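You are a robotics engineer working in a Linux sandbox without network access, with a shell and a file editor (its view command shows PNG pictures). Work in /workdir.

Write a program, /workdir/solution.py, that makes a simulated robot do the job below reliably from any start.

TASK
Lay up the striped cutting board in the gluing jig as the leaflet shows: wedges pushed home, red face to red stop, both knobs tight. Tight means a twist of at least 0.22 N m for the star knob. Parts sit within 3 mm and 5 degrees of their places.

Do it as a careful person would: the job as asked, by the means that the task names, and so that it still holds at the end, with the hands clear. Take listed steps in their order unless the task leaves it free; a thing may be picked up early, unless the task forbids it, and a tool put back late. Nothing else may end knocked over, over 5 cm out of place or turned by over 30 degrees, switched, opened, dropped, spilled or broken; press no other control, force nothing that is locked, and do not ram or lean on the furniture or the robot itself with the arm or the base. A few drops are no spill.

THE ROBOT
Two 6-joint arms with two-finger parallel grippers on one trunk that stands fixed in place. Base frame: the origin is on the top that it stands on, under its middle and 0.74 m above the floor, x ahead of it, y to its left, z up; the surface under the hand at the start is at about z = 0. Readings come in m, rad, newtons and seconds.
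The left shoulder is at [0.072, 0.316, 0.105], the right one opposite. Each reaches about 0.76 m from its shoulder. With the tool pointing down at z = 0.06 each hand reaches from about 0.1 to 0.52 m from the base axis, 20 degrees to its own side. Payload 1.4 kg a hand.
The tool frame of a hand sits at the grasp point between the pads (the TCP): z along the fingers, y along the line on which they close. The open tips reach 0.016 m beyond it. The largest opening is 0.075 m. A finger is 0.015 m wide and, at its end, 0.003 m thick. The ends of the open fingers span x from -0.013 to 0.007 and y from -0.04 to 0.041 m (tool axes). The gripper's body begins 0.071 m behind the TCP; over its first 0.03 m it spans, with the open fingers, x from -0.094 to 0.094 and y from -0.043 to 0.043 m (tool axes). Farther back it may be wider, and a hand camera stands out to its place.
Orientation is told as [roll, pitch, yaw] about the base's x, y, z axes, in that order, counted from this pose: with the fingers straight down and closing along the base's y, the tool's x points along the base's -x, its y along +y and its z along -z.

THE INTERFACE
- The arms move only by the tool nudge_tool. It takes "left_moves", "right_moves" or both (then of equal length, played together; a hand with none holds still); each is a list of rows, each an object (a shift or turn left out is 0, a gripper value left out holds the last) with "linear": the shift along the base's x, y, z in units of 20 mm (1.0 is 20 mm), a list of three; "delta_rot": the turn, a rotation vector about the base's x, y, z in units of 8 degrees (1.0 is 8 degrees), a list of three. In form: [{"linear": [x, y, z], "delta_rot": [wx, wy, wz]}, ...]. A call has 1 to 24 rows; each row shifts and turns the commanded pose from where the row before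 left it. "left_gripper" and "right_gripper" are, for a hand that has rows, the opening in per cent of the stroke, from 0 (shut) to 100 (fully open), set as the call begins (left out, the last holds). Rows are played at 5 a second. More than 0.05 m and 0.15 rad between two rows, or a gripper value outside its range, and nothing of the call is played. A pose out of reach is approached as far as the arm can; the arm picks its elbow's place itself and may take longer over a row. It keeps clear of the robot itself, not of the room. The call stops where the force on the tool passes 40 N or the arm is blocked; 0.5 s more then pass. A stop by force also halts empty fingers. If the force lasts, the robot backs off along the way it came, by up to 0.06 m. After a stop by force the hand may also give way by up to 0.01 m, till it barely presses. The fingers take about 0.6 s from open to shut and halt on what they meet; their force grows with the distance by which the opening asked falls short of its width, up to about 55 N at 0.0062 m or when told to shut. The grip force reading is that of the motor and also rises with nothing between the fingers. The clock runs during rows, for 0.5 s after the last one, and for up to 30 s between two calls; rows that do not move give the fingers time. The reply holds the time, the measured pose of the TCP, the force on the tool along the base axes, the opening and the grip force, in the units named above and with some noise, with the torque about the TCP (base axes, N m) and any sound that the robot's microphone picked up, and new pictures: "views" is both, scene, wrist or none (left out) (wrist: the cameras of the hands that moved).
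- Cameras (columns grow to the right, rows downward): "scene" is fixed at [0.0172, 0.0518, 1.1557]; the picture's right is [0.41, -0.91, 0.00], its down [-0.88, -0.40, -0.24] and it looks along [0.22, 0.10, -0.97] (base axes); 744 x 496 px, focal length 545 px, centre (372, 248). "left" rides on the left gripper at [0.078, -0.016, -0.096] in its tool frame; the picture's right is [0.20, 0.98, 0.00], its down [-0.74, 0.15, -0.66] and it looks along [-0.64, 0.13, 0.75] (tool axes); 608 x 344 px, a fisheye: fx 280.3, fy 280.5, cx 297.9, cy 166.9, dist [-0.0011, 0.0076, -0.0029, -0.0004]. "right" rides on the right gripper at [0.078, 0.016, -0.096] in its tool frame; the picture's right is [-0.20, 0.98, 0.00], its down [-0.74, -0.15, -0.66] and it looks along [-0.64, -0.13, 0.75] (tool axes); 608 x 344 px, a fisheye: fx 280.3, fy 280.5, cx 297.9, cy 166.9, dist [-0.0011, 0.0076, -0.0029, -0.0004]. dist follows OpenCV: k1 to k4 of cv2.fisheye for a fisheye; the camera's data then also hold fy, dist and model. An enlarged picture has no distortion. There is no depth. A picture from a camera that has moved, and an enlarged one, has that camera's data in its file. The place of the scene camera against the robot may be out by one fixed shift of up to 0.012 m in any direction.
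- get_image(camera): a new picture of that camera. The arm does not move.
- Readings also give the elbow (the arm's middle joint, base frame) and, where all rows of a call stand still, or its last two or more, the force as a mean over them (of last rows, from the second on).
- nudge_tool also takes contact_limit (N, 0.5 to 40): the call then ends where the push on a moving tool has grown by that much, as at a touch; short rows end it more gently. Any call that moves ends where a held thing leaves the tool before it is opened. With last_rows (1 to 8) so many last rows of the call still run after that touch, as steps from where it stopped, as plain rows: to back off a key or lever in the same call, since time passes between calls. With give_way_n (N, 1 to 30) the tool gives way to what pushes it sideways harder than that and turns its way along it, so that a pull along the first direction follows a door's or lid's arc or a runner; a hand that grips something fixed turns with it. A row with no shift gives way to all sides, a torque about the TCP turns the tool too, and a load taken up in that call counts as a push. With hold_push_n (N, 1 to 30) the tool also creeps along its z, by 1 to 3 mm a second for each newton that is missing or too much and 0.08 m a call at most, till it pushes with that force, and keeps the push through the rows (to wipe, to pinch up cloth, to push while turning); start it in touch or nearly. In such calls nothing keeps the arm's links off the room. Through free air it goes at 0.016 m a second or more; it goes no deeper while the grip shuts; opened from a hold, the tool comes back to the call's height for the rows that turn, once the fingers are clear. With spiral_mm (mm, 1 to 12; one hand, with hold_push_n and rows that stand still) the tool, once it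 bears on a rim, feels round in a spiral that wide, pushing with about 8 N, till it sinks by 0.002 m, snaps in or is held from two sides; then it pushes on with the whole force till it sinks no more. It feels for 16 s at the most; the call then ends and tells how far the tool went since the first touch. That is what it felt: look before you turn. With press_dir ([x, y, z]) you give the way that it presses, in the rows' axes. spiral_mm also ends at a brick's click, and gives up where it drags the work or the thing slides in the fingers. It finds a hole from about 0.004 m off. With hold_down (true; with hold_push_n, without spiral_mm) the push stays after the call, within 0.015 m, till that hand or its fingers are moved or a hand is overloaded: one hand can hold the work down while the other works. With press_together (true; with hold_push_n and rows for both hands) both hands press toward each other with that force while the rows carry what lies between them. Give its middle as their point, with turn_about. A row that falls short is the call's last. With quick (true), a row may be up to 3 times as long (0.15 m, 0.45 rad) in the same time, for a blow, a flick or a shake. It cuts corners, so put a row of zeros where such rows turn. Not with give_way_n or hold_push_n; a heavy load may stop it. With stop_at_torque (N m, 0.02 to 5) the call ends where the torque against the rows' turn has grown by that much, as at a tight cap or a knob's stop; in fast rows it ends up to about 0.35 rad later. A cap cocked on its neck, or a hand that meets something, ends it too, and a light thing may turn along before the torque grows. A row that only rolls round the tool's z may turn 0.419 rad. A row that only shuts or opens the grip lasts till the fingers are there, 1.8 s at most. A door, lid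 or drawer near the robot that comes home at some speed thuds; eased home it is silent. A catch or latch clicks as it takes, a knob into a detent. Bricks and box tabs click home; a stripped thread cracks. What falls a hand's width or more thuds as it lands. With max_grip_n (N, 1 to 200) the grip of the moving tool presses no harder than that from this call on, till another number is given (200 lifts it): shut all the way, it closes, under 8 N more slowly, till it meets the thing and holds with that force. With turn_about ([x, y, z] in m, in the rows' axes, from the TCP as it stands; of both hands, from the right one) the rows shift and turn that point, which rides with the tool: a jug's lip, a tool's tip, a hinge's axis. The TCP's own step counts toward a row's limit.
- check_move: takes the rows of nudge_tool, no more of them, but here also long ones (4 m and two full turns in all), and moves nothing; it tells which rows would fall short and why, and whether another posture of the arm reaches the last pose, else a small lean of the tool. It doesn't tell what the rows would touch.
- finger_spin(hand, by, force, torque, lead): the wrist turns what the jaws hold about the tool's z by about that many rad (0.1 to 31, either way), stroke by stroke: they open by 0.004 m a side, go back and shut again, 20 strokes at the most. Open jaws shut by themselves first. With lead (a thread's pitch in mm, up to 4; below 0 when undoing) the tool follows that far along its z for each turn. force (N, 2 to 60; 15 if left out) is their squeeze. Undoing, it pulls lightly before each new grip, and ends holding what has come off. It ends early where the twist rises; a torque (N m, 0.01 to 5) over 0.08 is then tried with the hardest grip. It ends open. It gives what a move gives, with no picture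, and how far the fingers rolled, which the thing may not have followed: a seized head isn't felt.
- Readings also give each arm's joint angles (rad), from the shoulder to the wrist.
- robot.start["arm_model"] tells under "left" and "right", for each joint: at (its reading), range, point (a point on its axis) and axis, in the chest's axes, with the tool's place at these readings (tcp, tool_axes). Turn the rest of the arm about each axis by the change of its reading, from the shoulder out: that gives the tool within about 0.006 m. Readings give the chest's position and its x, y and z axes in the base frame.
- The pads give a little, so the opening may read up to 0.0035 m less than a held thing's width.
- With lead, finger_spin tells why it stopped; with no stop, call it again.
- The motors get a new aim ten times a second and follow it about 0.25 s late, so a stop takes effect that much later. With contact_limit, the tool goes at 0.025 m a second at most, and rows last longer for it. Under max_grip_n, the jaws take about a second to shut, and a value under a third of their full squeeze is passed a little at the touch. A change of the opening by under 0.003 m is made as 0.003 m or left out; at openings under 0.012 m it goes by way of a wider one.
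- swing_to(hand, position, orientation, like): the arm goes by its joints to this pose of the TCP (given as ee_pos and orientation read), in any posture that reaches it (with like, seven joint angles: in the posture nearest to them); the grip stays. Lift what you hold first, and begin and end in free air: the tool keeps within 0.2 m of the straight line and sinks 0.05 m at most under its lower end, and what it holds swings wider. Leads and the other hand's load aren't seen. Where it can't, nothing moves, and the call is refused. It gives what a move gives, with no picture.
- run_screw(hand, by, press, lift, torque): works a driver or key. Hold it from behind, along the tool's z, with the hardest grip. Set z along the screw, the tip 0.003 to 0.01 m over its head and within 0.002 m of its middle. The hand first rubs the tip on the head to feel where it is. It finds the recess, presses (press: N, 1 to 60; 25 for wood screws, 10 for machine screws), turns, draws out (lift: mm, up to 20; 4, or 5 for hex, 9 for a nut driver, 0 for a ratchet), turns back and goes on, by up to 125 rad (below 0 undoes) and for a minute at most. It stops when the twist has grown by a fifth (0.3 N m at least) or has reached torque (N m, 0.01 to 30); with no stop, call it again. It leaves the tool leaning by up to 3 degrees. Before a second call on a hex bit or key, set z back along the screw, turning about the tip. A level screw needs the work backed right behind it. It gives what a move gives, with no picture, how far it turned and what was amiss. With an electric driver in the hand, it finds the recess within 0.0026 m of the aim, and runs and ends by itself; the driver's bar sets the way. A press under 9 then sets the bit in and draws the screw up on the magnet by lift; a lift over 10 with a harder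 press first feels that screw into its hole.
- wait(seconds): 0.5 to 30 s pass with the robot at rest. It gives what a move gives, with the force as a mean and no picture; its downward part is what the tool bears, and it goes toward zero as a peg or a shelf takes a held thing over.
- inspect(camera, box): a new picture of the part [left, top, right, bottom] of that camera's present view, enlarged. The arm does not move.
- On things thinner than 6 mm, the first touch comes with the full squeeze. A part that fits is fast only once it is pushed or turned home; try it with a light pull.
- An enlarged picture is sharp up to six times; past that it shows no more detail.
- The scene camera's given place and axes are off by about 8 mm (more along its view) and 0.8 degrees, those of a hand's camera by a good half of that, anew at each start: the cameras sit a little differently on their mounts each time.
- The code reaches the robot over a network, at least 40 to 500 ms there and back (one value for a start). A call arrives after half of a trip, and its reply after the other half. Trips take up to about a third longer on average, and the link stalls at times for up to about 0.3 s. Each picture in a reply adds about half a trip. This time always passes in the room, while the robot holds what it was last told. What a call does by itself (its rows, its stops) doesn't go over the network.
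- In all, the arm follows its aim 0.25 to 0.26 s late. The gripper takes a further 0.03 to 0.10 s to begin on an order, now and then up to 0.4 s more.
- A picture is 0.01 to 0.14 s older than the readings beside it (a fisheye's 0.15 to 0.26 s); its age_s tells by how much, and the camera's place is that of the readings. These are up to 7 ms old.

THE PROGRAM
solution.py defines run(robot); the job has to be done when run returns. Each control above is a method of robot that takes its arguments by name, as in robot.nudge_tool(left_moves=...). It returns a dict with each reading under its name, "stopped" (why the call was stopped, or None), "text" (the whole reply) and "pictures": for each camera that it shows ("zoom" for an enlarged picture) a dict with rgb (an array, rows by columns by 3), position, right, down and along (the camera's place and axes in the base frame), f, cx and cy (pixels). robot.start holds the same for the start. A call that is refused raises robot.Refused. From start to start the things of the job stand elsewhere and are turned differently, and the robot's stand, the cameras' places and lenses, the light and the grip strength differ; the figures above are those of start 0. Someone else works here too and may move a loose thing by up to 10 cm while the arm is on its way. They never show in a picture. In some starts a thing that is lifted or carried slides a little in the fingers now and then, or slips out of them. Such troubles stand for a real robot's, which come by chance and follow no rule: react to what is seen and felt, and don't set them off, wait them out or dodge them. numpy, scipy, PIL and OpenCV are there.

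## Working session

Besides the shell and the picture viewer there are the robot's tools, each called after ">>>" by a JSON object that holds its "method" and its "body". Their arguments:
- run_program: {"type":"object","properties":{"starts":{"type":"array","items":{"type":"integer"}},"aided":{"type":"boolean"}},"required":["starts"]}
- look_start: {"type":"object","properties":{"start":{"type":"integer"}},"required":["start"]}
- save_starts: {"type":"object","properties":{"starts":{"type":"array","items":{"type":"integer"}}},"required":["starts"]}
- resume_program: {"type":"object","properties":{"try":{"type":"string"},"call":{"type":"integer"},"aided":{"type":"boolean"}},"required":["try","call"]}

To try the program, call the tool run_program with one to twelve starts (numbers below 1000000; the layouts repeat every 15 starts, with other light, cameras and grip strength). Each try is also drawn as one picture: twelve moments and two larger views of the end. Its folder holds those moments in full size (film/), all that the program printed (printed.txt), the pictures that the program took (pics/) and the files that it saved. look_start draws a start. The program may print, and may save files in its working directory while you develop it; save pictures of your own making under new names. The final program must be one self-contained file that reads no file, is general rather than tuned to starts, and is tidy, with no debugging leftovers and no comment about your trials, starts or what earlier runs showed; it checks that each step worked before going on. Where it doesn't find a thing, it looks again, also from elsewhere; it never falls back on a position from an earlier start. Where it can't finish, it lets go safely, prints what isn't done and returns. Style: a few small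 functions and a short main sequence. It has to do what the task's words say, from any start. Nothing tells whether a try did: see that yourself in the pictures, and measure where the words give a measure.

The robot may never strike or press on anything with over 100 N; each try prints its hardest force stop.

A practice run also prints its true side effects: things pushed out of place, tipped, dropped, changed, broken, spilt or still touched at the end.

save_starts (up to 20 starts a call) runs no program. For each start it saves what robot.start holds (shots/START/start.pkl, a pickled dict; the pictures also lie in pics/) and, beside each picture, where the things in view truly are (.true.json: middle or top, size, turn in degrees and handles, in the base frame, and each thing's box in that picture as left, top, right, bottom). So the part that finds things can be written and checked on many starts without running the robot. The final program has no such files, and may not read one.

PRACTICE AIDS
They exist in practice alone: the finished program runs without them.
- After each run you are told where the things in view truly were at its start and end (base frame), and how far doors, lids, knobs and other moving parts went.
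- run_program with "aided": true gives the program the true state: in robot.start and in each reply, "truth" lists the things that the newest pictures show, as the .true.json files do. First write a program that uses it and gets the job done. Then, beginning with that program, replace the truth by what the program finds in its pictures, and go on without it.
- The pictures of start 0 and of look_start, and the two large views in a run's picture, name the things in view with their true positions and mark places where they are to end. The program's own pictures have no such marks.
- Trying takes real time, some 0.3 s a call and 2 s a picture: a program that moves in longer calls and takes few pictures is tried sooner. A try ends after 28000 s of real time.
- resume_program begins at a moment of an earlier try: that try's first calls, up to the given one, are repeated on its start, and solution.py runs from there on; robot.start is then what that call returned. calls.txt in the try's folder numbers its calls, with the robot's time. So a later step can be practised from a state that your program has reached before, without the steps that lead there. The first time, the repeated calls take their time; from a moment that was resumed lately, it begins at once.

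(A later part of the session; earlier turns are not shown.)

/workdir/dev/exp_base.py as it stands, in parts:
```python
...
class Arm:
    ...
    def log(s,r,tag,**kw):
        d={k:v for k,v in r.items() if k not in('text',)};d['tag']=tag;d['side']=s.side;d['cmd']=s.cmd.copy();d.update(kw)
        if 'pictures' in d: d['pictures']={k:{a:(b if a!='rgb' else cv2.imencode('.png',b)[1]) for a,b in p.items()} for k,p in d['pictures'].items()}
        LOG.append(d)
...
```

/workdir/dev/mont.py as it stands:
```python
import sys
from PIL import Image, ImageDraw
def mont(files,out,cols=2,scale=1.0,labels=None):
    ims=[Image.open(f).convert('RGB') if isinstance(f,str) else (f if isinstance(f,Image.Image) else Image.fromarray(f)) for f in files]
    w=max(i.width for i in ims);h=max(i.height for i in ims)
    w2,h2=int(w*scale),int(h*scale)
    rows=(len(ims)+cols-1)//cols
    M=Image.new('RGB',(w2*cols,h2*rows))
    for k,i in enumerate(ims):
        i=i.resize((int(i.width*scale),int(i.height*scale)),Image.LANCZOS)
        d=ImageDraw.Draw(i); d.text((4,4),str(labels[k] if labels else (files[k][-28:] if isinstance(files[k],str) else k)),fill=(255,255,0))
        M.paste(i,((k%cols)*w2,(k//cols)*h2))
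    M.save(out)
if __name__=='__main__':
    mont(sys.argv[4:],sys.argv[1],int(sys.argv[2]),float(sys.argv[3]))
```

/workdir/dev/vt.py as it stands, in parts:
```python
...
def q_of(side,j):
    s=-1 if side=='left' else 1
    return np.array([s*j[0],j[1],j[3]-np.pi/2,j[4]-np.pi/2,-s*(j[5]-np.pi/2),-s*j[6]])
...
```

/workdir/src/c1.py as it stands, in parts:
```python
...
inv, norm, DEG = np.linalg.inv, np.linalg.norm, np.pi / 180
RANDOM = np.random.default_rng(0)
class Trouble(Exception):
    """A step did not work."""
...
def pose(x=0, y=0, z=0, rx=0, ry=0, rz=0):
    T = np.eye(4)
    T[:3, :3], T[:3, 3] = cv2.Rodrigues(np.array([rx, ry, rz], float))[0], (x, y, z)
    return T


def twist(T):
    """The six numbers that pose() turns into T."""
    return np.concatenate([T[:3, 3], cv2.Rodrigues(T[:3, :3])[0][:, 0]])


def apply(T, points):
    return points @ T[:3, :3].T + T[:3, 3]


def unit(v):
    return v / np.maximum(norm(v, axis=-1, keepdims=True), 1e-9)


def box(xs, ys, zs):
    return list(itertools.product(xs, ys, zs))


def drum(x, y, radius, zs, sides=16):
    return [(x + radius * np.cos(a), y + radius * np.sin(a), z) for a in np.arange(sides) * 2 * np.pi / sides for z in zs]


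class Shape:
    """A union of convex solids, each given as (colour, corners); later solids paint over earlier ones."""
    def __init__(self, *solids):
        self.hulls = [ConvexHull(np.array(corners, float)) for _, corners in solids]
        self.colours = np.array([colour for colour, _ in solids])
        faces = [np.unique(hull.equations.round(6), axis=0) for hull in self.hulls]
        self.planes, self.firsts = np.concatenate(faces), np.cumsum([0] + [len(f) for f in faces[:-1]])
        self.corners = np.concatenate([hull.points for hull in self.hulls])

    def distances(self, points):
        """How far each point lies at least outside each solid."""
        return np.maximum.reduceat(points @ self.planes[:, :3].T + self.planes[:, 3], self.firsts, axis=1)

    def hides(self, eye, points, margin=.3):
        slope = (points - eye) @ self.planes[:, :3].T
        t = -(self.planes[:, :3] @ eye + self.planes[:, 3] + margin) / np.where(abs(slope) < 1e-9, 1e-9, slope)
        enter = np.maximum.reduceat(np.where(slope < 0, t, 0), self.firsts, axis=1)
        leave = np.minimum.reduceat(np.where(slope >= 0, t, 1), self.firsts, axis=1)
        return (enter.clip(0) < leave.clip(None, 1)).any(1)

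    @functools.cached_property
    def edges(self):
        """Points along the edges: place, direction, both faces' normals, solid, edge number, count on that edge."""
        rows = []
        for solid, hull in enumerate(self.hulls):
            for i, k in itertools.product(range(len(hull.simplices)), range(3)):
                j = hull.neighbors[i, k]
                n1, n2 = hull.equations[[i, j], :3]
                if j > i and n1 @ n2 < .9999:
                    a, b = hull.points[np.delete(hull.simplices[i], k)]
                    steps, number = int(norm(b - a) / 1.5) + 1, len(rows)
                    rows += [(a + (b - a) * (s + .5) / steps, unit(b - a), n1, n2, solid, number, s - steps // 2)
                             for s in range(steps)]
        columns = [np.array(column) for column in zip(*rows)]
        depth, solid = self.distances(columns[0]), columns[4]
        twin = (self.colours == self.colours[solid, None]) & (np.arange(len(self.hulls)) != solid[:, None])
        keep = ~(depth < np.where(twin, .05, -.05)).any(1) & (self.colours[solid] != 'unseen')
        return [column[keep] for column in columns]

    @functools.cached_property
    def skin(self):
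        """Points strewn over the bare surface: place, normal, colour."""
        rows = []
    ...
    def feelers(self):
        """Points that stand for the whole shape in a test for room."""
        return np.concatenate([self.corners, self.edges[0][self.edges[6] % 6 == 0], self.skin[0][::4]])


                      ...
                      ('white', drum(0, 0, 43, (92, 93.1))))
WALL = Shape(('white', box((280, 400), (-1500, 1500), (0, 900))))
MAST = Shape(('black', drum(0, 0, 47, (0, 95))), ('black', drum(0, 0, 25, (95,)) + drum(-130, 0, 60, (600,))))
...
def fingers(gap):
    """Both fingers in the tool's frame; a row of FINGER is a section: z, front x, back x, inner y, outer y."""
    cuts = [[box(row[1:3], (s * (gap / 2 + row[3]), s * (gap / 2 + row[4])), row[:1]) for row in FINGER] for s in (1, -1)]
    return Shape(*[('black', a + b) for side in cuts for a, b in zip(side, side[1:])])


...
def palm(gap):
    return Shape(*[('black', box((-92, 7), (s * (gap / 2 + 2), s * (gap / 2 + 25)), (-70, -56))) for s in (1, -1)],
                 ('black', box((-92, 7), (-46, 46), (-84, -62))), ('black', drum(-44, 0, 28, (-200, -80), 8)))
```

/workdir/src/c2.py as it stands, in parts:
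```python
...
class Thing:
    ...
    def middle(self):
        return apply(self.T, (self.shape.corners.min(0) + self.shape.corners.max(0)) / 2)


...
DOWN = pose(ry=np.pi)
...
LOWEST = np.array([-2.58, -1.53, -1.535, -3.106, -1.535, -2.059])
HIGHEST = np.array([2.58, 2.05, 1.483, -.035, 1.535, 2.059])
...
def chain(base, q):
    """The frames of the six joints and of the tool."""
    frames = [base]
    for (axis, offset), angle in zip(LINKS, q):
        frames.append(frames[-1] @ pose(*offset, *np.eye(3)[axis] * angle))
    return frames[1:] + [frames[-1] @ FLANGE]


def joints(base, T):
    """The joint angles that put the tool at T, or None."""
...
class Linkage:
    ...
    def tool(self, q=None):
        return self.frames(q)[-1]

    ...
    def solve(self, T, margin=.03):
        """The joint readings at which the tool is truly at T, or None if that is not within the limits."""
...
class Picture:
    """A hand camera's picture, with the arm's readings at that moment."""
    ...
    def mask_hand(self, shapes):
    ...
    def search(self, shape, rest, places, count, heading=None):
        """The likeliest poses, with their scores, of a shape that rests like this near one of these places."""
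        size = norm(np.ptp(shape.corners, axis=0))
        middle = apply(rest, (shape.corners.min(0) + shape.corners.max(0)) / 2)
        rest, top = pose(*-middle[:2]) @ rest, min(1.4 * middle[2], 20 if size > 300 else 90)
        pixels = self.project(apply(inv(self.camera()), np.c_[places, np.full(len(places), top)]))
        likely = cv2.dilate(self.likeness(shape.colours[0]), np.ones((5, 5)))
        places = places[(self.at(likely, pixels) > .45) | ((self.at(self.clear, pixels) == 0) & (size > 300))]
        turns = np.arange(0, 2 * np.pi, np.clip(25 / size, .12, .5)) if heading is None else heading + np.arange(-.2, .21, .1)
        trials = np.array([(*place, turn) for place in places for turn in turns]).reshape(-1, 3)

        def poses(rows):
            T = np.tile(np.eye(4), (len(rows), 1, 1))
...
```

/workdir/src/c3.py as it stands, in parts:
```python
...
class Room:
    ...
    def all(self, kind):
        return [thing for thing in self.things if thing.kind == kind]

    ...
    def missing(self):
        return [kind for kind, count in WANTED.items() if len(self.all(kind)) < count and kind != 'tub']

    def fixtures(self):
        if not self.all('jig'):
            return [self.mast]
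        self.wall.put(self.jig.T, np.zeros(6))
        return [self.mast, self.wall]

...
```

```bash
cd /workdir; cat src/c3.py; cat dev/st.py; cat dev/vt.py
```

```text
# ---------------------------------------------------------------- the room

WANTED = {'jig': 1, 'walnut': 1, 'caul': 1, 'leaflet': 1, 'padauk': 1, 'maple': 2, 'cherry': 2, 'tub': 1, 'wedge': 2, 'knob': 2}
SYMMETRY = {'jig': 1, 'leaflet': 1, 'wedge': 1, 'knob': 6, 'tub': 16}


def likenesses(kind, T):
    """All the poses in which a thing looks just as it does at T."""
    count = SYMMETRY.get(kind, 2)
    return [T @ pose(rz=2 * np.pi * k / count) for k in range(count)]


class Room:
    """The things on the bench, as far as they have been seen."""

    def __init__(self):
        self.filter, self.things = Filter(), []
        self.wall, self.mast = Thing(self.filter, 'wall', WALL), Thing(self.filter, 'mast', MAST)
        self.mast.put(pose(), np.zeros(6))

    def all(self, kind):
        return [thing for thing in self.things if thing.kind == kind]

    @property
    def jig(self):
        return self.all('jig')[0]

    def missing(self):
        return [kind for kind, count in WANTED.items() if len(self.all(kind)) < count and kind != 'tub']

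    def fixtures(self):
        if not self.all('jig'):
            return [self.mast]
        self.wall.put(self.jig.T, np.zeros(6))
        return [self.mast, self.wall]

    def bare(self, picture, points, but=None):
        """Which of these points are neither in nor behind a known thing."""
        eye, free = picture.camera()[:3, 3], np.ones(len(points), bool)
        for thing in self.things + self.fixtures():
            if thing is not but:
                T = inv(thing.T)
                free[free] = ~thing.shape.hides(apply(T, eye), apply(T, points[free]), -3)
        return free

    def sightings(self, picture, thing, centre, radius):
        """Where around a place the colours speak for the thing: (score, picture, pose as the camera sees it)."""
        steps = np.arange(-radius, radius + 1, 20 if thing.kind in ('jig', 'leaflet') else 9)
        places = np.array(box(steps, steps, (20,)))
        places = places[norm(places[:, :2], axis=1) <= radius] + (*centre[:2], 0)
        heading = twist(self.jig.T)[5] if thing.kind == 'leaflet' else None
        found = picture.search(thing.shape, pose(), places[self.bare(picture, places, thing), :2], 2, heading)
        return [(score, picture, inv(picture.camera()) @ T) for score, T in found
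                if self.bare(picture, apply(T, np.array([[0, 0, 20]])), thing)[0]]

    def seek(self, pictures, thing, centre, radius, least, afresh=True):
        """Look for a thing by its colours, and believe the best sighting whose edges agree."""
        sightings = [found for picture in pictures for found in self.sightings(picture, thing, centre, radius)]
        for score, picture, view in sorted(sightings, key=lambda found: -found[0]):
            self.note('seek' if afresh else 'again', picture, thing, score, picture.camera() @ view)
            if score < least:
                break
            picture.arm.loosen(picture.q)
            saved = self.filter.x.copy(), self.filter.P.copy(), thing.guess, thing.holder
            if afresh:
                thing.put(picture.camera() @ view, lying(100, 1))
            view = min(likenesses(thing.kind, view), key=lambda U: norm(twist(inv(U) @ picture.view(thing))[3:]))
            size = norm(np.ptp(thing.shape.corners, axis=0))
            misfit = lambda: twist(inv(view) @ picture.view(thing))[[0, 1, 5]] / (3 + size / 70, 3 + size / 100, .03 + 8 / size)
            surprise = self.filter.update(misfit, np.r_[picture.arm.index, thing.index])
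            if surprise < 5 and picture.measure(thing, self.things):
                return True
            self.note('fail', picture, thing, surprise, picture.camera() @ view)
            self.filter.x, self.filter.P, thing.guess, thing.holder = saved
        return False

    def follow(self, picture, thing):
        """Measure a known thing again, by way of its colours if the camera's place is still in doubt."""
        expected = picture.view(thing)
        H = self.filter.slope(lambda: twist(inv(expected) @ picture.view(thing))[:2], np.r_[picture.arm.index, thing.index])[1]
        doubt = np.sqrt(np.trace(H @ self.filter.P @ H.T))
        if doubt > 12:
            return self.seek([picture], thing, thing.middle, 3 * doubt, .65 if thing.kind in STRIPS else .5, afresh=False)
        return picture.measure(thing, self.things)

    def discover(self, pictures, kinds):
        """Find what is still wanted of these kinds."""
        for kind in kinds:
            while len(self.all(kind)) < WANTED[kind] and (kind == 'jig' or self.all('jig')):
                thing = Thing(self.filter, kind)
                centre = (300, 0) if kind == 'jig' else apply(self.jig.T, np.array([180 if kind == 'leaflet' else -90, 0, 0]))
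                if not self.seek(pictures, thing, centre, 70 if kind == 'leaflet' else 650, .25):
                    break
                self.things.append(thing)
                for picture in pictures:
                    self.follow(picture, thing)
                    if kind == 'caul':
                        self.follow(picture, self.jig)

    def note(self, *a):
        pass
exec(open('dev/vt.py').read().split("if __name__")[0]);exec(open('src/c3.py').read())
def align(room,s):
    th=things(s);return th,th[-1][1]@inv(room.jig.T) if room.all('jig') else np.eye(4)
def err(kind,T,th,A):
    c=[twist(inv(U)@A@T) for k,V in th if k==kind for U in likenesses(k,V)]
    return min(c,key=lambda e:norm(e[:2])+abs(e[5])*20) if c else np.full(6,np.nan)
def survey(s,verbose=False):
    room=Room();arms={sd:Linkage(room.filter,sd) for sd in('left','right')};pics=[];notes=[]
    room.note=lambda tag,pic,thing,score,T:notes.append((tag,pics.index(pic),thing.kind,thing in room.things,score,T,getattr(pic,'share',0)))
    L=survey_log(s);L=[l for l in L if l[1]=='left']+sorted([l for l in L if l[1]=='right' and l[2][0]>-.35 and not(l[2][0]<.1 and l[2][4]<0)],key=lambda l:-l[2][4].round()*10-l[2][0])
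    for i,sd,q,gap,p in L:
        a=arms[sd];a.q,a.gap=q,gap;pic=Picture(a,p)
        h=Thing(room.filter,'hand',fingers(round(gap,1)));h.put(np.eye(4),[.1]*3+[.001]*3,a);pic.mask_hand([palm(75)]);pic.measure(h,least=.7);pics.append(pic)
    for pic in pics: pic.mask_hand([fingers(75),palm(75)])
    room.discover(pics[:4],['jig'])
    for pic in pics[4:]: room.follow(pic,room.jig)
    room.discover(pics,WANTED)
    for pic in pics: pic.im=draw(pic,[(t.shape,pic.view(t)) for t in room.things]) if verbose else None
    return room,arms,pics,notes
if __name__=='__main__':
  ALL=[]
  for s in map(int,sys.argv[1:]):
    t=time.time();room,arms,pics,notes=survey(s,len(sys.argv)==2);th,A=align(room,s)
    E=[(t.kind,err(t.kind,t.T,th,A)) for t in room.things[1:]];print('leaf',twist(inv(room.jig.T)@room.all('leaflet')[0].T)[[0,1,5]]*[1,1,57.3] if room.all('leaflet') else None,end=' ')
    print(s,'%.0fs'%(time.time()-t),'missing',room.missing(),' '.join('%s %.0f/%.0f'%(k[:3],norm(e[:2]),abs(e[5])/DEG) for k,e in E),flush=True)
    ALL+=[(s,*n[:5],err(n[2],n[5],th,A),n[6]) for n in notes]
    if len(sys.argv)==2: mont([p.im for p in pics],'dev/m1.png',3,.78)
  pickle.dump(ALL,open(f'dev/notes{sys.argv[1]}.pkl','wb'))
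exec(open('src/c1.py').read());exec(open('src/c2.py').read())
import pickle,sys,time
sys.path.insert(0,'dev')
import truth as TR
from mont import mont
np.set_printoptions(precision=2,suppress=True,linewidth=190)
def q_of(side,j):
    s=-1 if side=='left' else 1
    return np.array([s*j[0],j[1],j[3]-np.pi/2,j[4]-np.pi/2,-s*(j[5]-np.pi/2),-s*j[6]])
def things(s):
    out=[]
    for t in TR.truth(s):
        n=t['name'];c=np.array(t['centre'])*1000;a=t['yaw']*DEG
        k=n.split()[0] if 'strip' in n else {'oak caul':'caul','wedge':'wedge','star knob':'knob','lid':'tub','leaflet':'leaflet'}.get(n)
        if k is None or (k=='leaflet' and c[1]<-300): continue
        out.append((k,pose(c[0],c[1],0,rz=a+{'caul':1,'wedge':1,'leaflet':1}.get(k,0)*np.pi/2)))
    jp,ja=TR.jig(s);out.append(('jig',pose(*jp*1000,rz=ja)));return out
def survey_log(s):
    out=[]
    for i,d in enumerate(pickle.load(open(TR.run_dir(s)+'/log.pkl','rb'))):
        if d['tag']!='survey': continue
        sd=d['side'];p=dict(d['pictures'][sd]);p['rgb']=cv2.imdecode(p['rgb'],1);out.append((i,sd,q_of(sd,d[sd+'_joint angles']),d[sd+'_finger_gap']*1000,p))
    return out
def draw(pic,items,scale=1,mask=True):
    im=pic.rgb*(.75+.25*pic.clear[...,None] if mask else 1);im=cv2.resize(im.clip(0,255).astype(np.uint8),None,fx=scale,fy=scale,interpolation=cv2.INTER_CUBIC)
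    for sh,view in items:
        P=pic.outline(sh,view,[])[0]
        for u in (pic.project(apply(view,P))+.5)*scale-.5: cv2.circle(im,(int(round(u[0])),int(round(u[1]))),0,(0,255,0),1)
    return im
if __name__=='__main__':
  ims=[]
  for s in range(15):
    L=survey_log(s)
    for sd in('left','right'):
        out=[]
        for i,_,q,gap,p in [l for l in L if l[1]==sd]:
            F=Filter();a=Linkage(F,sd);a.q,a.gap=q,gap;pic=Picture(a,p)
            h=Thing(F,'hand',fingers(round(gap,1)));h.put(np.eye(4),[.1]*3+[.001]*3,a);pm=Thing(F,'palm',palm(75));pm.put(np.eye(4),[0]*6,a)
            r=pic.measure(h,[pm],.3);out.append(np.r_[inv(a.mount)[:3,3]*0+(a.mount@inv(a.lens()))[:3,3],pic.share])
            if len(out)==2 and s in(3,12): im=draw(pic,[(h.shape,pic.view(h))]);pic.mask_hand([h.shape,pm.shape]);ims.append((im*(.6+.4*pic.clear[...,None])**.5).astype(np.uint8))
        out=np.array(out);m=np.median(out,0);print(s,sd,m,'dev',abs(out-m)[:,:3].max(1),out[:,3])
  mont(ims,'dev/m1.png',2)
```

```bash
cd /workdir; cat dev/exp_base.py; cat dev/e5.py; cat dev/truth.py; ls shots/0 shots/0/pics start0/pics; nproc
```

```text
LOG=[]
class Arm:
    def __init__(s,robot,side):
        s.robot=robot;s.side=side;s.r=robot.start;s.cmd=read_pose(s.r,side)
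    def log(s,r,tag,**kw):
        d={k:v for k,v in r.items() if k not in('text',)};d['tag']=tag;d['side']=s.side;d['cmd']=s.cmd.copy();d.update(kw)
        if 'pictures' in d: d['pictures']={k:{a:(b if a!='rgb' else cv2.imencode('.png',b)[1]) for a,b in p.items()} for k,p in d['pictures'].items()}
        LOG.append(d)
    def play(s,path,tag='',**kw):
        rows=[];T=s.cmd
        for U in path:
            rows.append({'linear':((U[:3,3]-T[:3,3])/.02).tolist(),'delta_rot':(rotvec(U[:3,:3]@T[:3,:3].T)/np.radians(8)).tolist()});T=U
        for i in range(0,len(rows),24):
            k=dict(kw)
            if i+24<len(rows): k.pop('views',None)
            s.r=s.robot.nudge_tool(**{s.side+'_moves':rows[i:i+24]},**k)
            if s.r['stopped']: print('STOP',s.r['stopped']);break
        s.cmd=T;s.log(s.r,tag)
        M=read_pose(s.r,s.side)
        print(tag,'t',s.r['time'],'err mm',np.round((M[:3,3]-T[:3,3])*1000,1),'deg',np.round(np.degrees(rotvec(M[:3,:3]@T[:3,:3].T)),2),'F',s.r[s.side+'_contact_force'],'M',s.r[s.side+'_moment'])
        return s.r
    def goq(s,q,tag='',rest=2,**kw):
        q0=ik(s.side,s.cmd);assert ok(q),q
        n=1
        while True:
            P=[fk(s.side,q0+(q-q0)*t) for t in np.linspace(0,1,n+1)]
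            if all(np.linalg.norm(a[:3,3]-b[:3,3])<.04 and np.linalg.norm(rotvec(a[:3,:3]@b[:3,:3].T))<.14 for a,b in zip(P,P[1:])):break
            n+=1
        return s.play(P[1:]+[P[-1]]*rest,tag,**kw)
    def go(s,T,tag='',**kw): return s.goq(ik(s.side,T),tag,**kw)
    def zoom(s,box,tag='',cam=None):
        r=s.robot.inspect(camera=cam or s.side,box=box);s.log(r,tag,box=box,reading={k:v for k,v in s.r.items() if k not in('pictures','text','truth')});return r
def save():
    pickle.dump(LOG,open('log.pkl','wb'))
def tool(p,yaw=0,pitch=0,roll=0):
    return pose(rz(np.radians(yaw))@ry(np.radians(pitch))@rx(np.radians(roll))@DOWN,p)
def run(robot):
    A={s:Arm(robot,s) for s in('left','right')}
    import io,contextlib
    with contextlib.redirect_stdout(io.StringIO()) as f:
      for a in A.values(): a.play([pose(a.cmd[:3,:3],np.r_[a.cmd[:2,3],.145])]*1,'up')
      sv=lambda a,s:np.array([a,-.1,-.1,-.1,.7*s,-1.9*s])
      for a,s in((.4,-1),(-.1,-1),(-.5,-1),(-.8,1),(-.3,1),(.2,1),(.7,1)): A['left'].goq(sv(a,s),'survey',views='wrist',rest=4)
      V=((-.1,1),(.4,1),(.9,-1),(.4,-1),(-.1,-1),(-.6,1))
      if robot.start['right_ee_pos'][1]>-.25: V=((-.1,1),(.4,1),(.9,-1),(.55,-1))
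      for a,s in V: A['right'].goq(sv(a,s),'survey',views='wrist',rest=4)
    open('out.txt','w').write(f.getvalue())
    print([l for l in f.getvalue().split('\n') if 'STOP' in l])
    save()
import json,numpy as np,glob
def run_dir(s): return f'runs/007_start{s}' if s<7 else f'runs/008_start{s}'
EXTRA={2:[('star knob',(.196,-.11,.012),-141)],10:[('star knob',(.134,.019,.012),-85)]}
def truth(s):
    s%=15;th=json.load(open(f'shots/{s}/pics/000_scene.true.json'))['things']
    for f in glob.glob(f'shots/{s}/pics/*.true.json'):
        th+=[t for t in json.load(open(f))['things'] if not any(t['name']==u['name'] and t['centre']==u['centre'] for u in th)]
    for n,c,y in EXTRA.get(s,[]):
        if not any(t['name']==n and np.allclose(t['centre'],c) for t in th): th.append(dict(name=n,centre=list(c),yaw=y,size=[.038,.038,.024]))
    return th
def jig(s):
    t=[t for t in truth(s) if t['name']=='lid'][0];a=np.radians(t['yaw']+90);c,n=np.cos(a),np.sin(a)
    return np.array(t['centre'][:2])-np.array([[c,-n],[n,c]])@[.201,-.49],a
shots/0:
pics
start.pkl

shots/0/pics:
000_left.json
000_left.png
000_left.true.json
000_right.json
000_right.png
000_right.true.json
000_scene.json
000_scene.png
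000_scene.true.json

start0/pics:
000_left.json
000_left.png
000_right.json
000_right.png
000_scene.json
000_scene.png
2
```

View /workdir/start0/pics/000_scene.png

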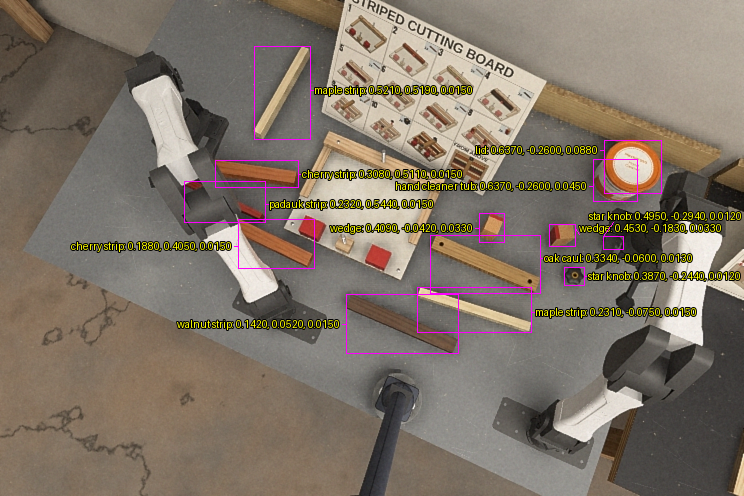

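```bash
cd /workdir; ls runs/006_start14 runs/006_start14/pics runs/003_start0/pics | head -70; cat runs/006_start14/calls.txt | head -20; cat dev/mont.py
```

```text
runs/003_start0/pics:
000_left.json
000_left.png
000_right.json
000_right.png
000_scene.json
000_scene.png
003_left.json
003_left.png
005_left.json
005_left.png
006_left.json
006_left.png
007_left.json
007_left.png
009_left.json
009_left.png
010_zoom.json
010_zoom.png
011_zoom.json
011_zoom.png
012_left.json
012_left.png
014_left.json
014_left.png
015_left.json
015_left.png
019_left.json
019_left.png
020_left.json
020_left.png
023_left.json
023_left.png

runs/006_start14:
calls.txt
film
film.png
out.txt
pics
printed.txt
solution.py

runs/006_start14/pics:
000_left.json
000_left.png
000_right.json
000_right.png
000_scene.json
000_scene.png
1 4.2 s nudge_tool
2 5.5 s nudge_tool
3 6.8 s nudge_tool
4 8.1 s nudge_tool
5 9.5 s nudge_tool
6 10.8 s nudge_tool
7 12.2 s nudge_tool
8 13.5 s nudge_tool
9 14.9 s nudge_tool
10 16.2 s nudge_tool
11 17.6 s nudge_tool
12 19.0 s nudge_tool
13 20.4 s nudge_tool
14 21.8 s nudge_tool
15 23.2 s nudge_tool
16 24.6 s nudge_tool
17 26.0 s nudge_tool
18 27.4 s nudge_tool
19 28.8 s nudge_tool
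20 30.1 s nudge_tool
import sys
from PIL import Image, ImageDraw
def mont(files,out,cols=2,scale=1.0,labels=None):
    ims=[Image.open(f).convert('RGB') if isinstance(f,str) else (f if isinstance(f,Image.Image) else Image.fromarray(f)) for f in files]
    w=max(i.width for i in ims);h=max(i.height for i in ims)
    w2,h2=int(w*scale),int(h*scale)
    rows=(len(ims)+cols-1)//cols
    M=Image.new('RGB',(w2*cols,h2*rows))
    for k,i in enumerate(ims):
        i=i.resize((int(i.width*scale),int(i.height*scale)),Image.LANCZOS)
        d=ImageDraw.Draw(i); d.text((4,4),str(labels[k] if labels else (files[k][-28:] if isinstance(files[k],str) else k)),fill=(255,255,0))
        M.paste(i,((k%cols)*w2,(k//cols)*h2))
    M.save(out)
if __name__=='__main__':
    mont(sys.argv[4:],sys.argv[1],int(sys.argv[2]),float(sys.argv[3]))
```

View /workdir/start0/pics/000_left.png

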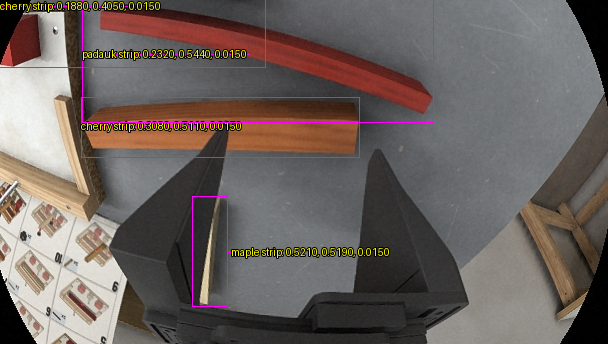

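```bash
cd /workdir; cat dev/lag.py | head -40; cat > dev/t2.py <<'E'
exec(open('dev/vt.py').read().split("if __name__")[0])
import glob
L=pickle.load(open('runs/007_start0/log.pkl','rb'))
d=L[4];print({k:v for k,v in d.items() if k.startswith('left')})
def rp(d,sd):
    T=np.eye(4);T[:3,:3]=Rotation.from_euler('xyz',d[sd+'_orientation']).as_matrix()@DOWN[:3,:3];T[:3,3]=np.array(d[sd+'_ee_pos'])*1000;return T
X=[];D=[]
for f in glob.glob('runs/00[578]_start*/log.pkl'):
    last={}
    for d in pickle.load(open(f,'rb')):
        if 'left_joint angles' not in d: continue
        sd=d['side'];b=pose(60,300*(1 if sd=='left' else -1),105)
        q=q_of(sd,d[sd+'_joint angles']);D.append(joints(b,rp(d,sd))-q)
        C=d['cmd'].copy();C[:3,3]*=1000;c=joints(b,C)
        if sd in last and not d['stopped'] and c is not None: X.append(np.r_[c-last[sd],c-q,c])
        if c is not None: last[sd]=c
print('ik-q',np.mean(D,0)*1000,np.std(D,0)*1000)
X=np.array(X)/DEG
for j in range(6):
    for s in(1,-1):
        m=X[:,j]*s>3;print(j,s,m.sum(),np.median(X[m,6+j]).round(2),np.std(X[m,6+j]).round(2))
E
OMP_NUM_THREADS=1 python3 dev/t2.py
```

```text
from kin import *
np.set_printoptions(precision=2,suppress=True,linewidth=170)
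for s in(14,4,8):
    LOG=[d for d in pickle.load(open(f'runs/005_start{s}/log.pkl','rb')) if 'left_joint angles' in d and d['side']=='left']
    q=np.array([q_of('left',d['left_joint angles']) for d in LOG]);c=np.array([ik('left',d['cmd']) for d in LOG]);dq=np.diff(q,axis=0);lag=np.degrees(c-q)[1:]
    print(s)
    for j in range(6):
        print(' ',j,'+',lag[dq[:,j]>.03,j][:11],'\n     -',lag[dq[:,j]<-.03,j][:11])
{'left_ee_pos': [0.3622, 0.1944, 0.3119], 'left_orientation': [-0.11, 0.735, 1.86], 'left_contact_force': [1.3, 0.7, 0.8], 'left_mean force': [0.8, 0.47, 0.19], 'left_moment': [0.0, 0.0, 0.02], 'left_finger_gap': 0.075, 'left_grasp_force': 0.0, 'left_joint angles': [-0.11, -0.093, 0.0, 1.461, 1.475, 0.881, 1.901], 'left_elbow': [0.056, 0.2991, 0.3678], "left joints allow a turn about the tool's z of": [1.047, 0.0]}
ik-q [ 0.02  0.06 -0.21  0.05  0.03 -0.04] [0.79 1.03 1.27 1.23 0.88 1.21]
0 1 130 0.18 8.19
0 -1 165 -0.17 4.86
1 1 30 0.7 0.3
1 -1 70 -0.63 0.32
2 1 59 0.58 0.49
2 -1 47 -0.86 0.37
3 1 38 0.45 0.24
3 -1 37 -0.55 0.24
4 1 75 0.91 4.49
4 -1 67 -0.91 1.97
5 1 76 0.59 1.07
5 -1 72 -0.8 9.08
```

```bash
cd /workdir; cat >> dev/t2.py <<'E'
L=[d for d in pickle.load(open('runs/007_start0/log.pkl','rb')) if d['side']=='left' and d['tag']=='survey']
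b=pose(60,-300,105)
print(np.std([q_of('right',d['right_joint angles']) for d in L],0)*1000,np.std([joints(b,rp(d,'right')) for d in L],0)*1000)
print([d['right_ee_pos'] for d in L]);print([d['right_orientation'] for d in L])
p=L[2]['pictures']['left'];print({k:v for k,v in p.items() if k!='rgb'})
E
OMP_NUM_THREADS=1 python3 dev/t2.py | tail -4; cat runs/008_start7/printed.txt | head
```

```text
[0.9  0.49 1.25 0.   0.   0.35] [0.37 1.14 1.87 1.47 1.09 1.17]
[[0.3343, -0.4631, 0.3092], [0.3342, -0.4632, 0.3091], [0.3341, -0.4633, 0.3091], [0.3339, -0.4635, 0.309], [0.3338, -0.4635, 0.3089], [0.3338, -0.4636, 0.3089], [0.3337, -0.4636, 0.3089]]
[[-0.113, 0.726, 1.649], [-0.113, 0.726, 1.649], [-0.112, 0.726, 1.649], [-0.112, 0.728, 1.65], [-0.112, 0.728, 1.65], [-0.11, 0.728, 1.649], [-0.11, 0.728, 1.649]]
{'position': array([0.28, 0.07, 0.43]), 'right': array([-1.  , -0.01,  0.06]), 'down': array([-0.01,  1.  , -0.03]), 'along': array([-0.06, -0.03, -1.  ]), 'f': 280.3, 'cx': 297.9, 'cy': 166.9, 'fy': 280.5, 'dist': array([-0.  ,  0.01, -0.  , -0.  ]), 'model': 'fisheye', 'age_s': 0.191}
[]
```

```bash
cd /workdir; python3 - <<'E'
import re
s=open('src/c1.py').read()
s=s.replace("""        self.corners = np.concatenate([hull.points for hull in self.hulls])
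""","""        self.corners = np.concatenate([hull.points for hull in self.hulls])
        self.low, self.high = self.corners.min(0), self.corners.max(0)
        self.middle, self.size = (self.low + self.high) / 2, norm(self.high - self.low)
""")
s=s.replace("""        return np.concatenate([self.corners, self.edges[0][self.edges[6] % 6 == 0], self.skin[0][::4]])
""","""        if self.size > 1000:
            return self.corners
        return np.concatenate([self.corners, self.edges[0][self.edges[6] % 8 == 0], self.skin[0][::8]])


def clearance(movers, obstacles, least=25):
    \"\"\"The least distance between two lists of (shape, pose), counted up to least.\"\"\"
    for (a, A), (b, B) in itertools.product(movers, obstacles):
        if norm(apply(A, a.middle) - apply(B, b.middle)) < (a.size + b.size) / 2 + least:
            for one, other, T in ((a, b, inv(B) @ A), (b, a, inv(A) @ B)):
                points = apply(T, one.feelers)
                near = points[((points > other.low - least) & (points < other.high + least)).all(1)]
                least = min(least, other.distances(near).min()) if len(near) else least
    return least
""")
s=s.replace("""WALL = Shape""","""BENCH = Shape(('grey', box((-1500, 1500), (-1500, 1500), (-300, 0))))
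WALL = Shape""")
s+='''

@functools.cache
def camera_mount(sign):
    return Shape(('black', box((74, 102), (-18 * sign - 14, -18 * sign + 14), (-122, -94)) + box((-20,), (-15, 15), (-170, -130))))


def hand(gap, sign):
    return [fingers(round(gap)), palm(round(gap)), camera_mount(sign)]


LIMBS = [Shape(('white', corners)) for corners in (
    drum(0, 0, 45, (-105, 30), 8), drum(0, 0, 42, (-30, 295), 8),
    box((-30, 275), (-38, 38), (25, 95)) + box((-30, 30), (-38, 38), (-30,)), box((-35, 35), (-40, 40), (-105, 30)))]
'''
s=s.replace('''def apply(T, points):
    return points @ T[:3, :3].T + T[:3, 3]
''','''def apply(T, points):
    return points @ T[:3, :3].T + T[:3, 3]


def between(A, B, share):
    T = A @ pose(0, 0, 0, *share * twist(inv(A) @ B)[3:])
    T[:3, 3] += share * (B - A)[:3, 3]
    return T


def apart(A, B):
    """The distance and the angle between two poses."""
    step = twist(inv(A) @ B)
    return np.array([norm(step[:3]), norm(step[3:])])
''')
open('src/c1.py','w').write(s)
s=open('src/c2.py').read()
s=s.replace("apply(self.T, (self.shape.corners.min(0) + self.shape.corners.max(0)) / 2)","apply(self.T, self.shape.middle)")
s=s.replace("""        size = norm(np.ptp(shape.corners, axis=0))
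        middle = apply(rest, (shape.corners.min(0) + shape.corners.max(0)) / 2)
""","""        size, middle = shape.size, apply(rest, shape.middle)
""")
open('src/c2.py','w').write(s)
s=open('src/c3.py').read()
s=s.replace("size = norm(np.ptp(thing.shape.corners, axis=0))","size = thing.shape.size")
open('src/c3.py','w').write(s)
E
cat > src/c4.py <<'E'


# ---------------------------------------------------------------- moving

def lookout(heading, turn):
    """A high posture in which the hand's camera looks straight down."""
    return np.array([heading, -.1, -.1, -.1, .7 * turn, -1.9 * turn])


class Arm(Linkage):
    """An arm that goes to true poses, leading its joints by as much as friction holds them back."""
    LAG = np.array([.2, .55, .65, .45, .7, .6]) * DEG

    def __init__(self, robot, room, side):
        super().__init__(room.filter, side)
        self.robot, self.room, self.held = robot, room, None
        self.read(robot.start)
        self.aim, self.goal, self.way, self.droop = self.q, self.q, np.zeros(6), np.zeros(6)

    def read(self, reply):
        j, s = reply[f'{self.side}_joint angles'], self.sign
        self.q = np.array([-s * j[0], j[1], j[3] - np.pi / 2, j[4] - np.pi / 2, s * (j[5] - np.pi / 2), s * j[6]])
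        self.gap = reply[f'{self.side}_finger_gap'] * 1000
        return reply

    def nudge(self, rows, **options):
        return self.read(self.robot.nudge_tool(**{f'{self.side}_moves': rows}, **options))

    def grip(self, gap):
        self.nudge([{}] * 5, **{f'{self.side}_gripper': float(np.clip(gap / .75, 0, 100))})

    def look(self):
        picture = Picture(self, self.read(self.robot.get_image(camera=self.side))['pictures'][self.side])
        picture.mask_hand(hand(self.gap, self.sign)[:2])
        return picture

    def regain(self):
        """Command the pose in which the arm is, after a call that left its command unknown."""
        reply = self.nudge([{}])
        self.read(self.robot.swing_to(hand=self.side, position=reply[f'{self.side}_ee_pos'], like=reply[f'{self.side}_joint angles'],
                                      orientation=reply[f'{self.side}_orientation']))
        self.aim, self.goal, self.droop = self.q, self.q, np.zeros(6)

    def command(self, aims, step):
        """Lead the command through these joint positions, in rows of at most step."""
        poses = [chain(self.base, self.aim)[-1]]
        for aim in aims:
            count = int(max(*apart(poses[-1], chain(self.base, aim)[-1]) / (step, .11), *abs(aim - self.aim) / .09)) + 1
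            poses += [chain(self.base, q)[-1] for q in np.linspace(self.aim, aim, count + 1)[1:]]
            self.aim = aim
        rows = [{'linear': list((B - A)[:3, 3] / 20), 'delta_rot': list(twist(B @ inv(A))[3:] / (8 * DEG))}
                for A, B in zip(poses, poses[1:])] + [{}] * 2
        for first in range(0, len(rows), 24):
            stopped = self.nudge(rows[first:first + 24])['stopped']
            if stopped:
                self.aim, self.goal, self.droop = self.q, self.q, np.zeros(6)
                raise Trouble(f'the {self.side} arm stopped: {stopped}')

    def lead(self, path, step=30):
        """Bring the joints along this path."""
        aims = []
        for q in path:
            self.way, self.goal = np.clip(self.way + (q - self.goal) / (.15 * DEG), -1, 1), q
            aims.append(np.clip(q + self.droop + self.LAG * self.way, LOWEST, HIGHEST))
        self.command(aims, step)

    def line(self, start, end, step):
        """The joint positions along a straight move of the tool, or None if it leaves the reach."""
        count = int(max(apart(start, end) / (step, step / 300))) + 1
        path = [self.solve(between(start, end, (k + 1) / count), .01) for k in range(count)]
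        return None if any(q is None for q in path) else path

    def move(self, *poses, step=8):
        """Go straight to each of these poses in turn."""
        paths = [self.line(A, B, step) for A, B in zip([self.tool(self.goal), *poses], poses)]
        if any(path is None for path in paths):
            raise Trouble(f'a move is out of the {self.side} arm\'s reach')
        self.lead(sum(paths, []))

    def settle(self, T, tolerance=(1, .6 * DEG)):
        """Go to a pose in free air, and correct what the readings show to be missing."""
        self.move(T)
        for _ in range(6):
            if (apart(self.tool(), T) < tolerance).all():
                break
            miss = self.goal - self.q
            self.droop = np.clip(self.droop + .8 * miss, -.03, .03)
            self.way = np.clip(self.way + miss / (.5 * DEG), -1, 1)
            self.lead([self.goal])

    def body(self, q, gap=None):
        """The arm's limbs, then its hand, as (shape, pose)."""
        frames = self.frames(q)
        return list(zip(LIMBS, frames)) + [(shape, frames[-1]) for shape in hand(self.gap if gap is None else gap, self.sign)]

    def obstacles(self, but=()):
        return [(thing.shape, thing.T) for thing in self.room.things + self.room.fixtures() if thing not in (self.held, *but)]

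    def leeway(self, q, obstacles, gap=None, load=(), least=25):
        """How far the arm, with the (shape, pose in the tool) that it carries, is from touching anything."""
        body = self.body(q, gap)
        front = body[4:] + [(shape, body[-1][1] @ local) for shape, local in load]
        return clearance(front, body[:2], clearance(body[2:4] + front, obstacles, least))

    def route(self, goal):
        """Joint positions from here to the goal, past all that is known."""
        others = [part for arm in self.room.arms if arm is not self for part in arm.body(arm.q)]
        load = [(self.held.shape, self.held.local)] if self.held else []
        leeway = functools.partial(self.leeway, obstacles=self.obstacles() + others, load=load, least=18)
        ends = [(q, leeway(q)) for q in (self.goal, goal)]
        for attempt in range(400):
            spread, vias = min(attempt / 60, 1), []
            for share in (RANDOM.uniform(0, .4), RANDOM.uniform(.6, 1)):
                shift = spread * RANDOM.normal((0, -.2, -.05, 0, 0, 0), (.2, .2, .25, .2, .1, .5))
                shift[3] -= shift[1] + shift[2]
                vias.append(np.clip(self.goal + share * (goal - self.goal) + shift, LOWEST + .05, HIGHEST - .05))
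            path = [q for a, b in zip([self.goal, *vias], [*vias, goal])
                    for q in np.linspace(a, b, int(norm((b - a) * (1.5, 1.5, 1, .7, .6, .5)) / .08) + 2)[1:]]
            if all(leeway(q) > min(17, *[room - 1 + 40 * norm(q - end) for end, room in ends])
                   for q in RANDOM.permutation(path)):
                return path
        raise Trouble(f'the {self.side} arm finds no free way')

    def travel(self, goal):
        if norm(goal - self.goal) > .01:
            self.lead(self.route(goal), 35)

    def above(self, T, height):
        """The highest pose, up to height, that a straight move reaches from T."""
        inward = unit(self.base[:3, 3] - T[:3, 3])[:2] * (1 if norm((T - self.base)[:2, 3]) > 300 else -1)
        for rise, slant in itertools.product(np.linspace(height, height / 3, 9), (0, .25, .5)):
            U = pose(*rise * slant * inward * (rise < height * .7), rise) @ T
            if self.line(T, U, 25) is not None:
                return U
        return None

    def rise(self, height):
        U = self.above(self.tool(self.goal), height)
        if U is not None:
            self.move(U, step=12)

    def park(self):
        """Go to a high posture at the arm's own side."""
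        postures = [lookout(self.sign * heading, self.sign) for heading in (.7, .3, 0, -.3, -.6)]
        self.travel(next((q for q in postures if self.leeway(q, self.obstacles(), least=80) > 60), postures[-1]))
E
```

```text
(no output)
```

```bash
cd /workdir; wc -l src/*.py; tail -5 src/c4.py; grep -n "def clearance\|def between\|BENCH\|LIMBS" src/c1.py
```

```text
  202 src/c1.py
  349 src/c2.py
  103 src/c3.py
  145 src/c4.py
  799 total

    def park(self):
        """Go to a high posture at the arm's own side."""
        postures = [lookout(self.sign * heading, self.sign) for heading in (.7, .3, 0, -.3, -.6)]
        self.travel(next((q for q in postures if self.leeway(q, self.obstacles(), least=80) > 60), postures[-1]))
41:def between(A, B, share):
129:def clearance(movers, obstacles, least=25):
170:BENCH = Shape(('grey', box((-1500, 1500), (-1500, 1500), (-300, 0))))
200:LIMBS = [Shape(('white', corners)) for corners in (
```

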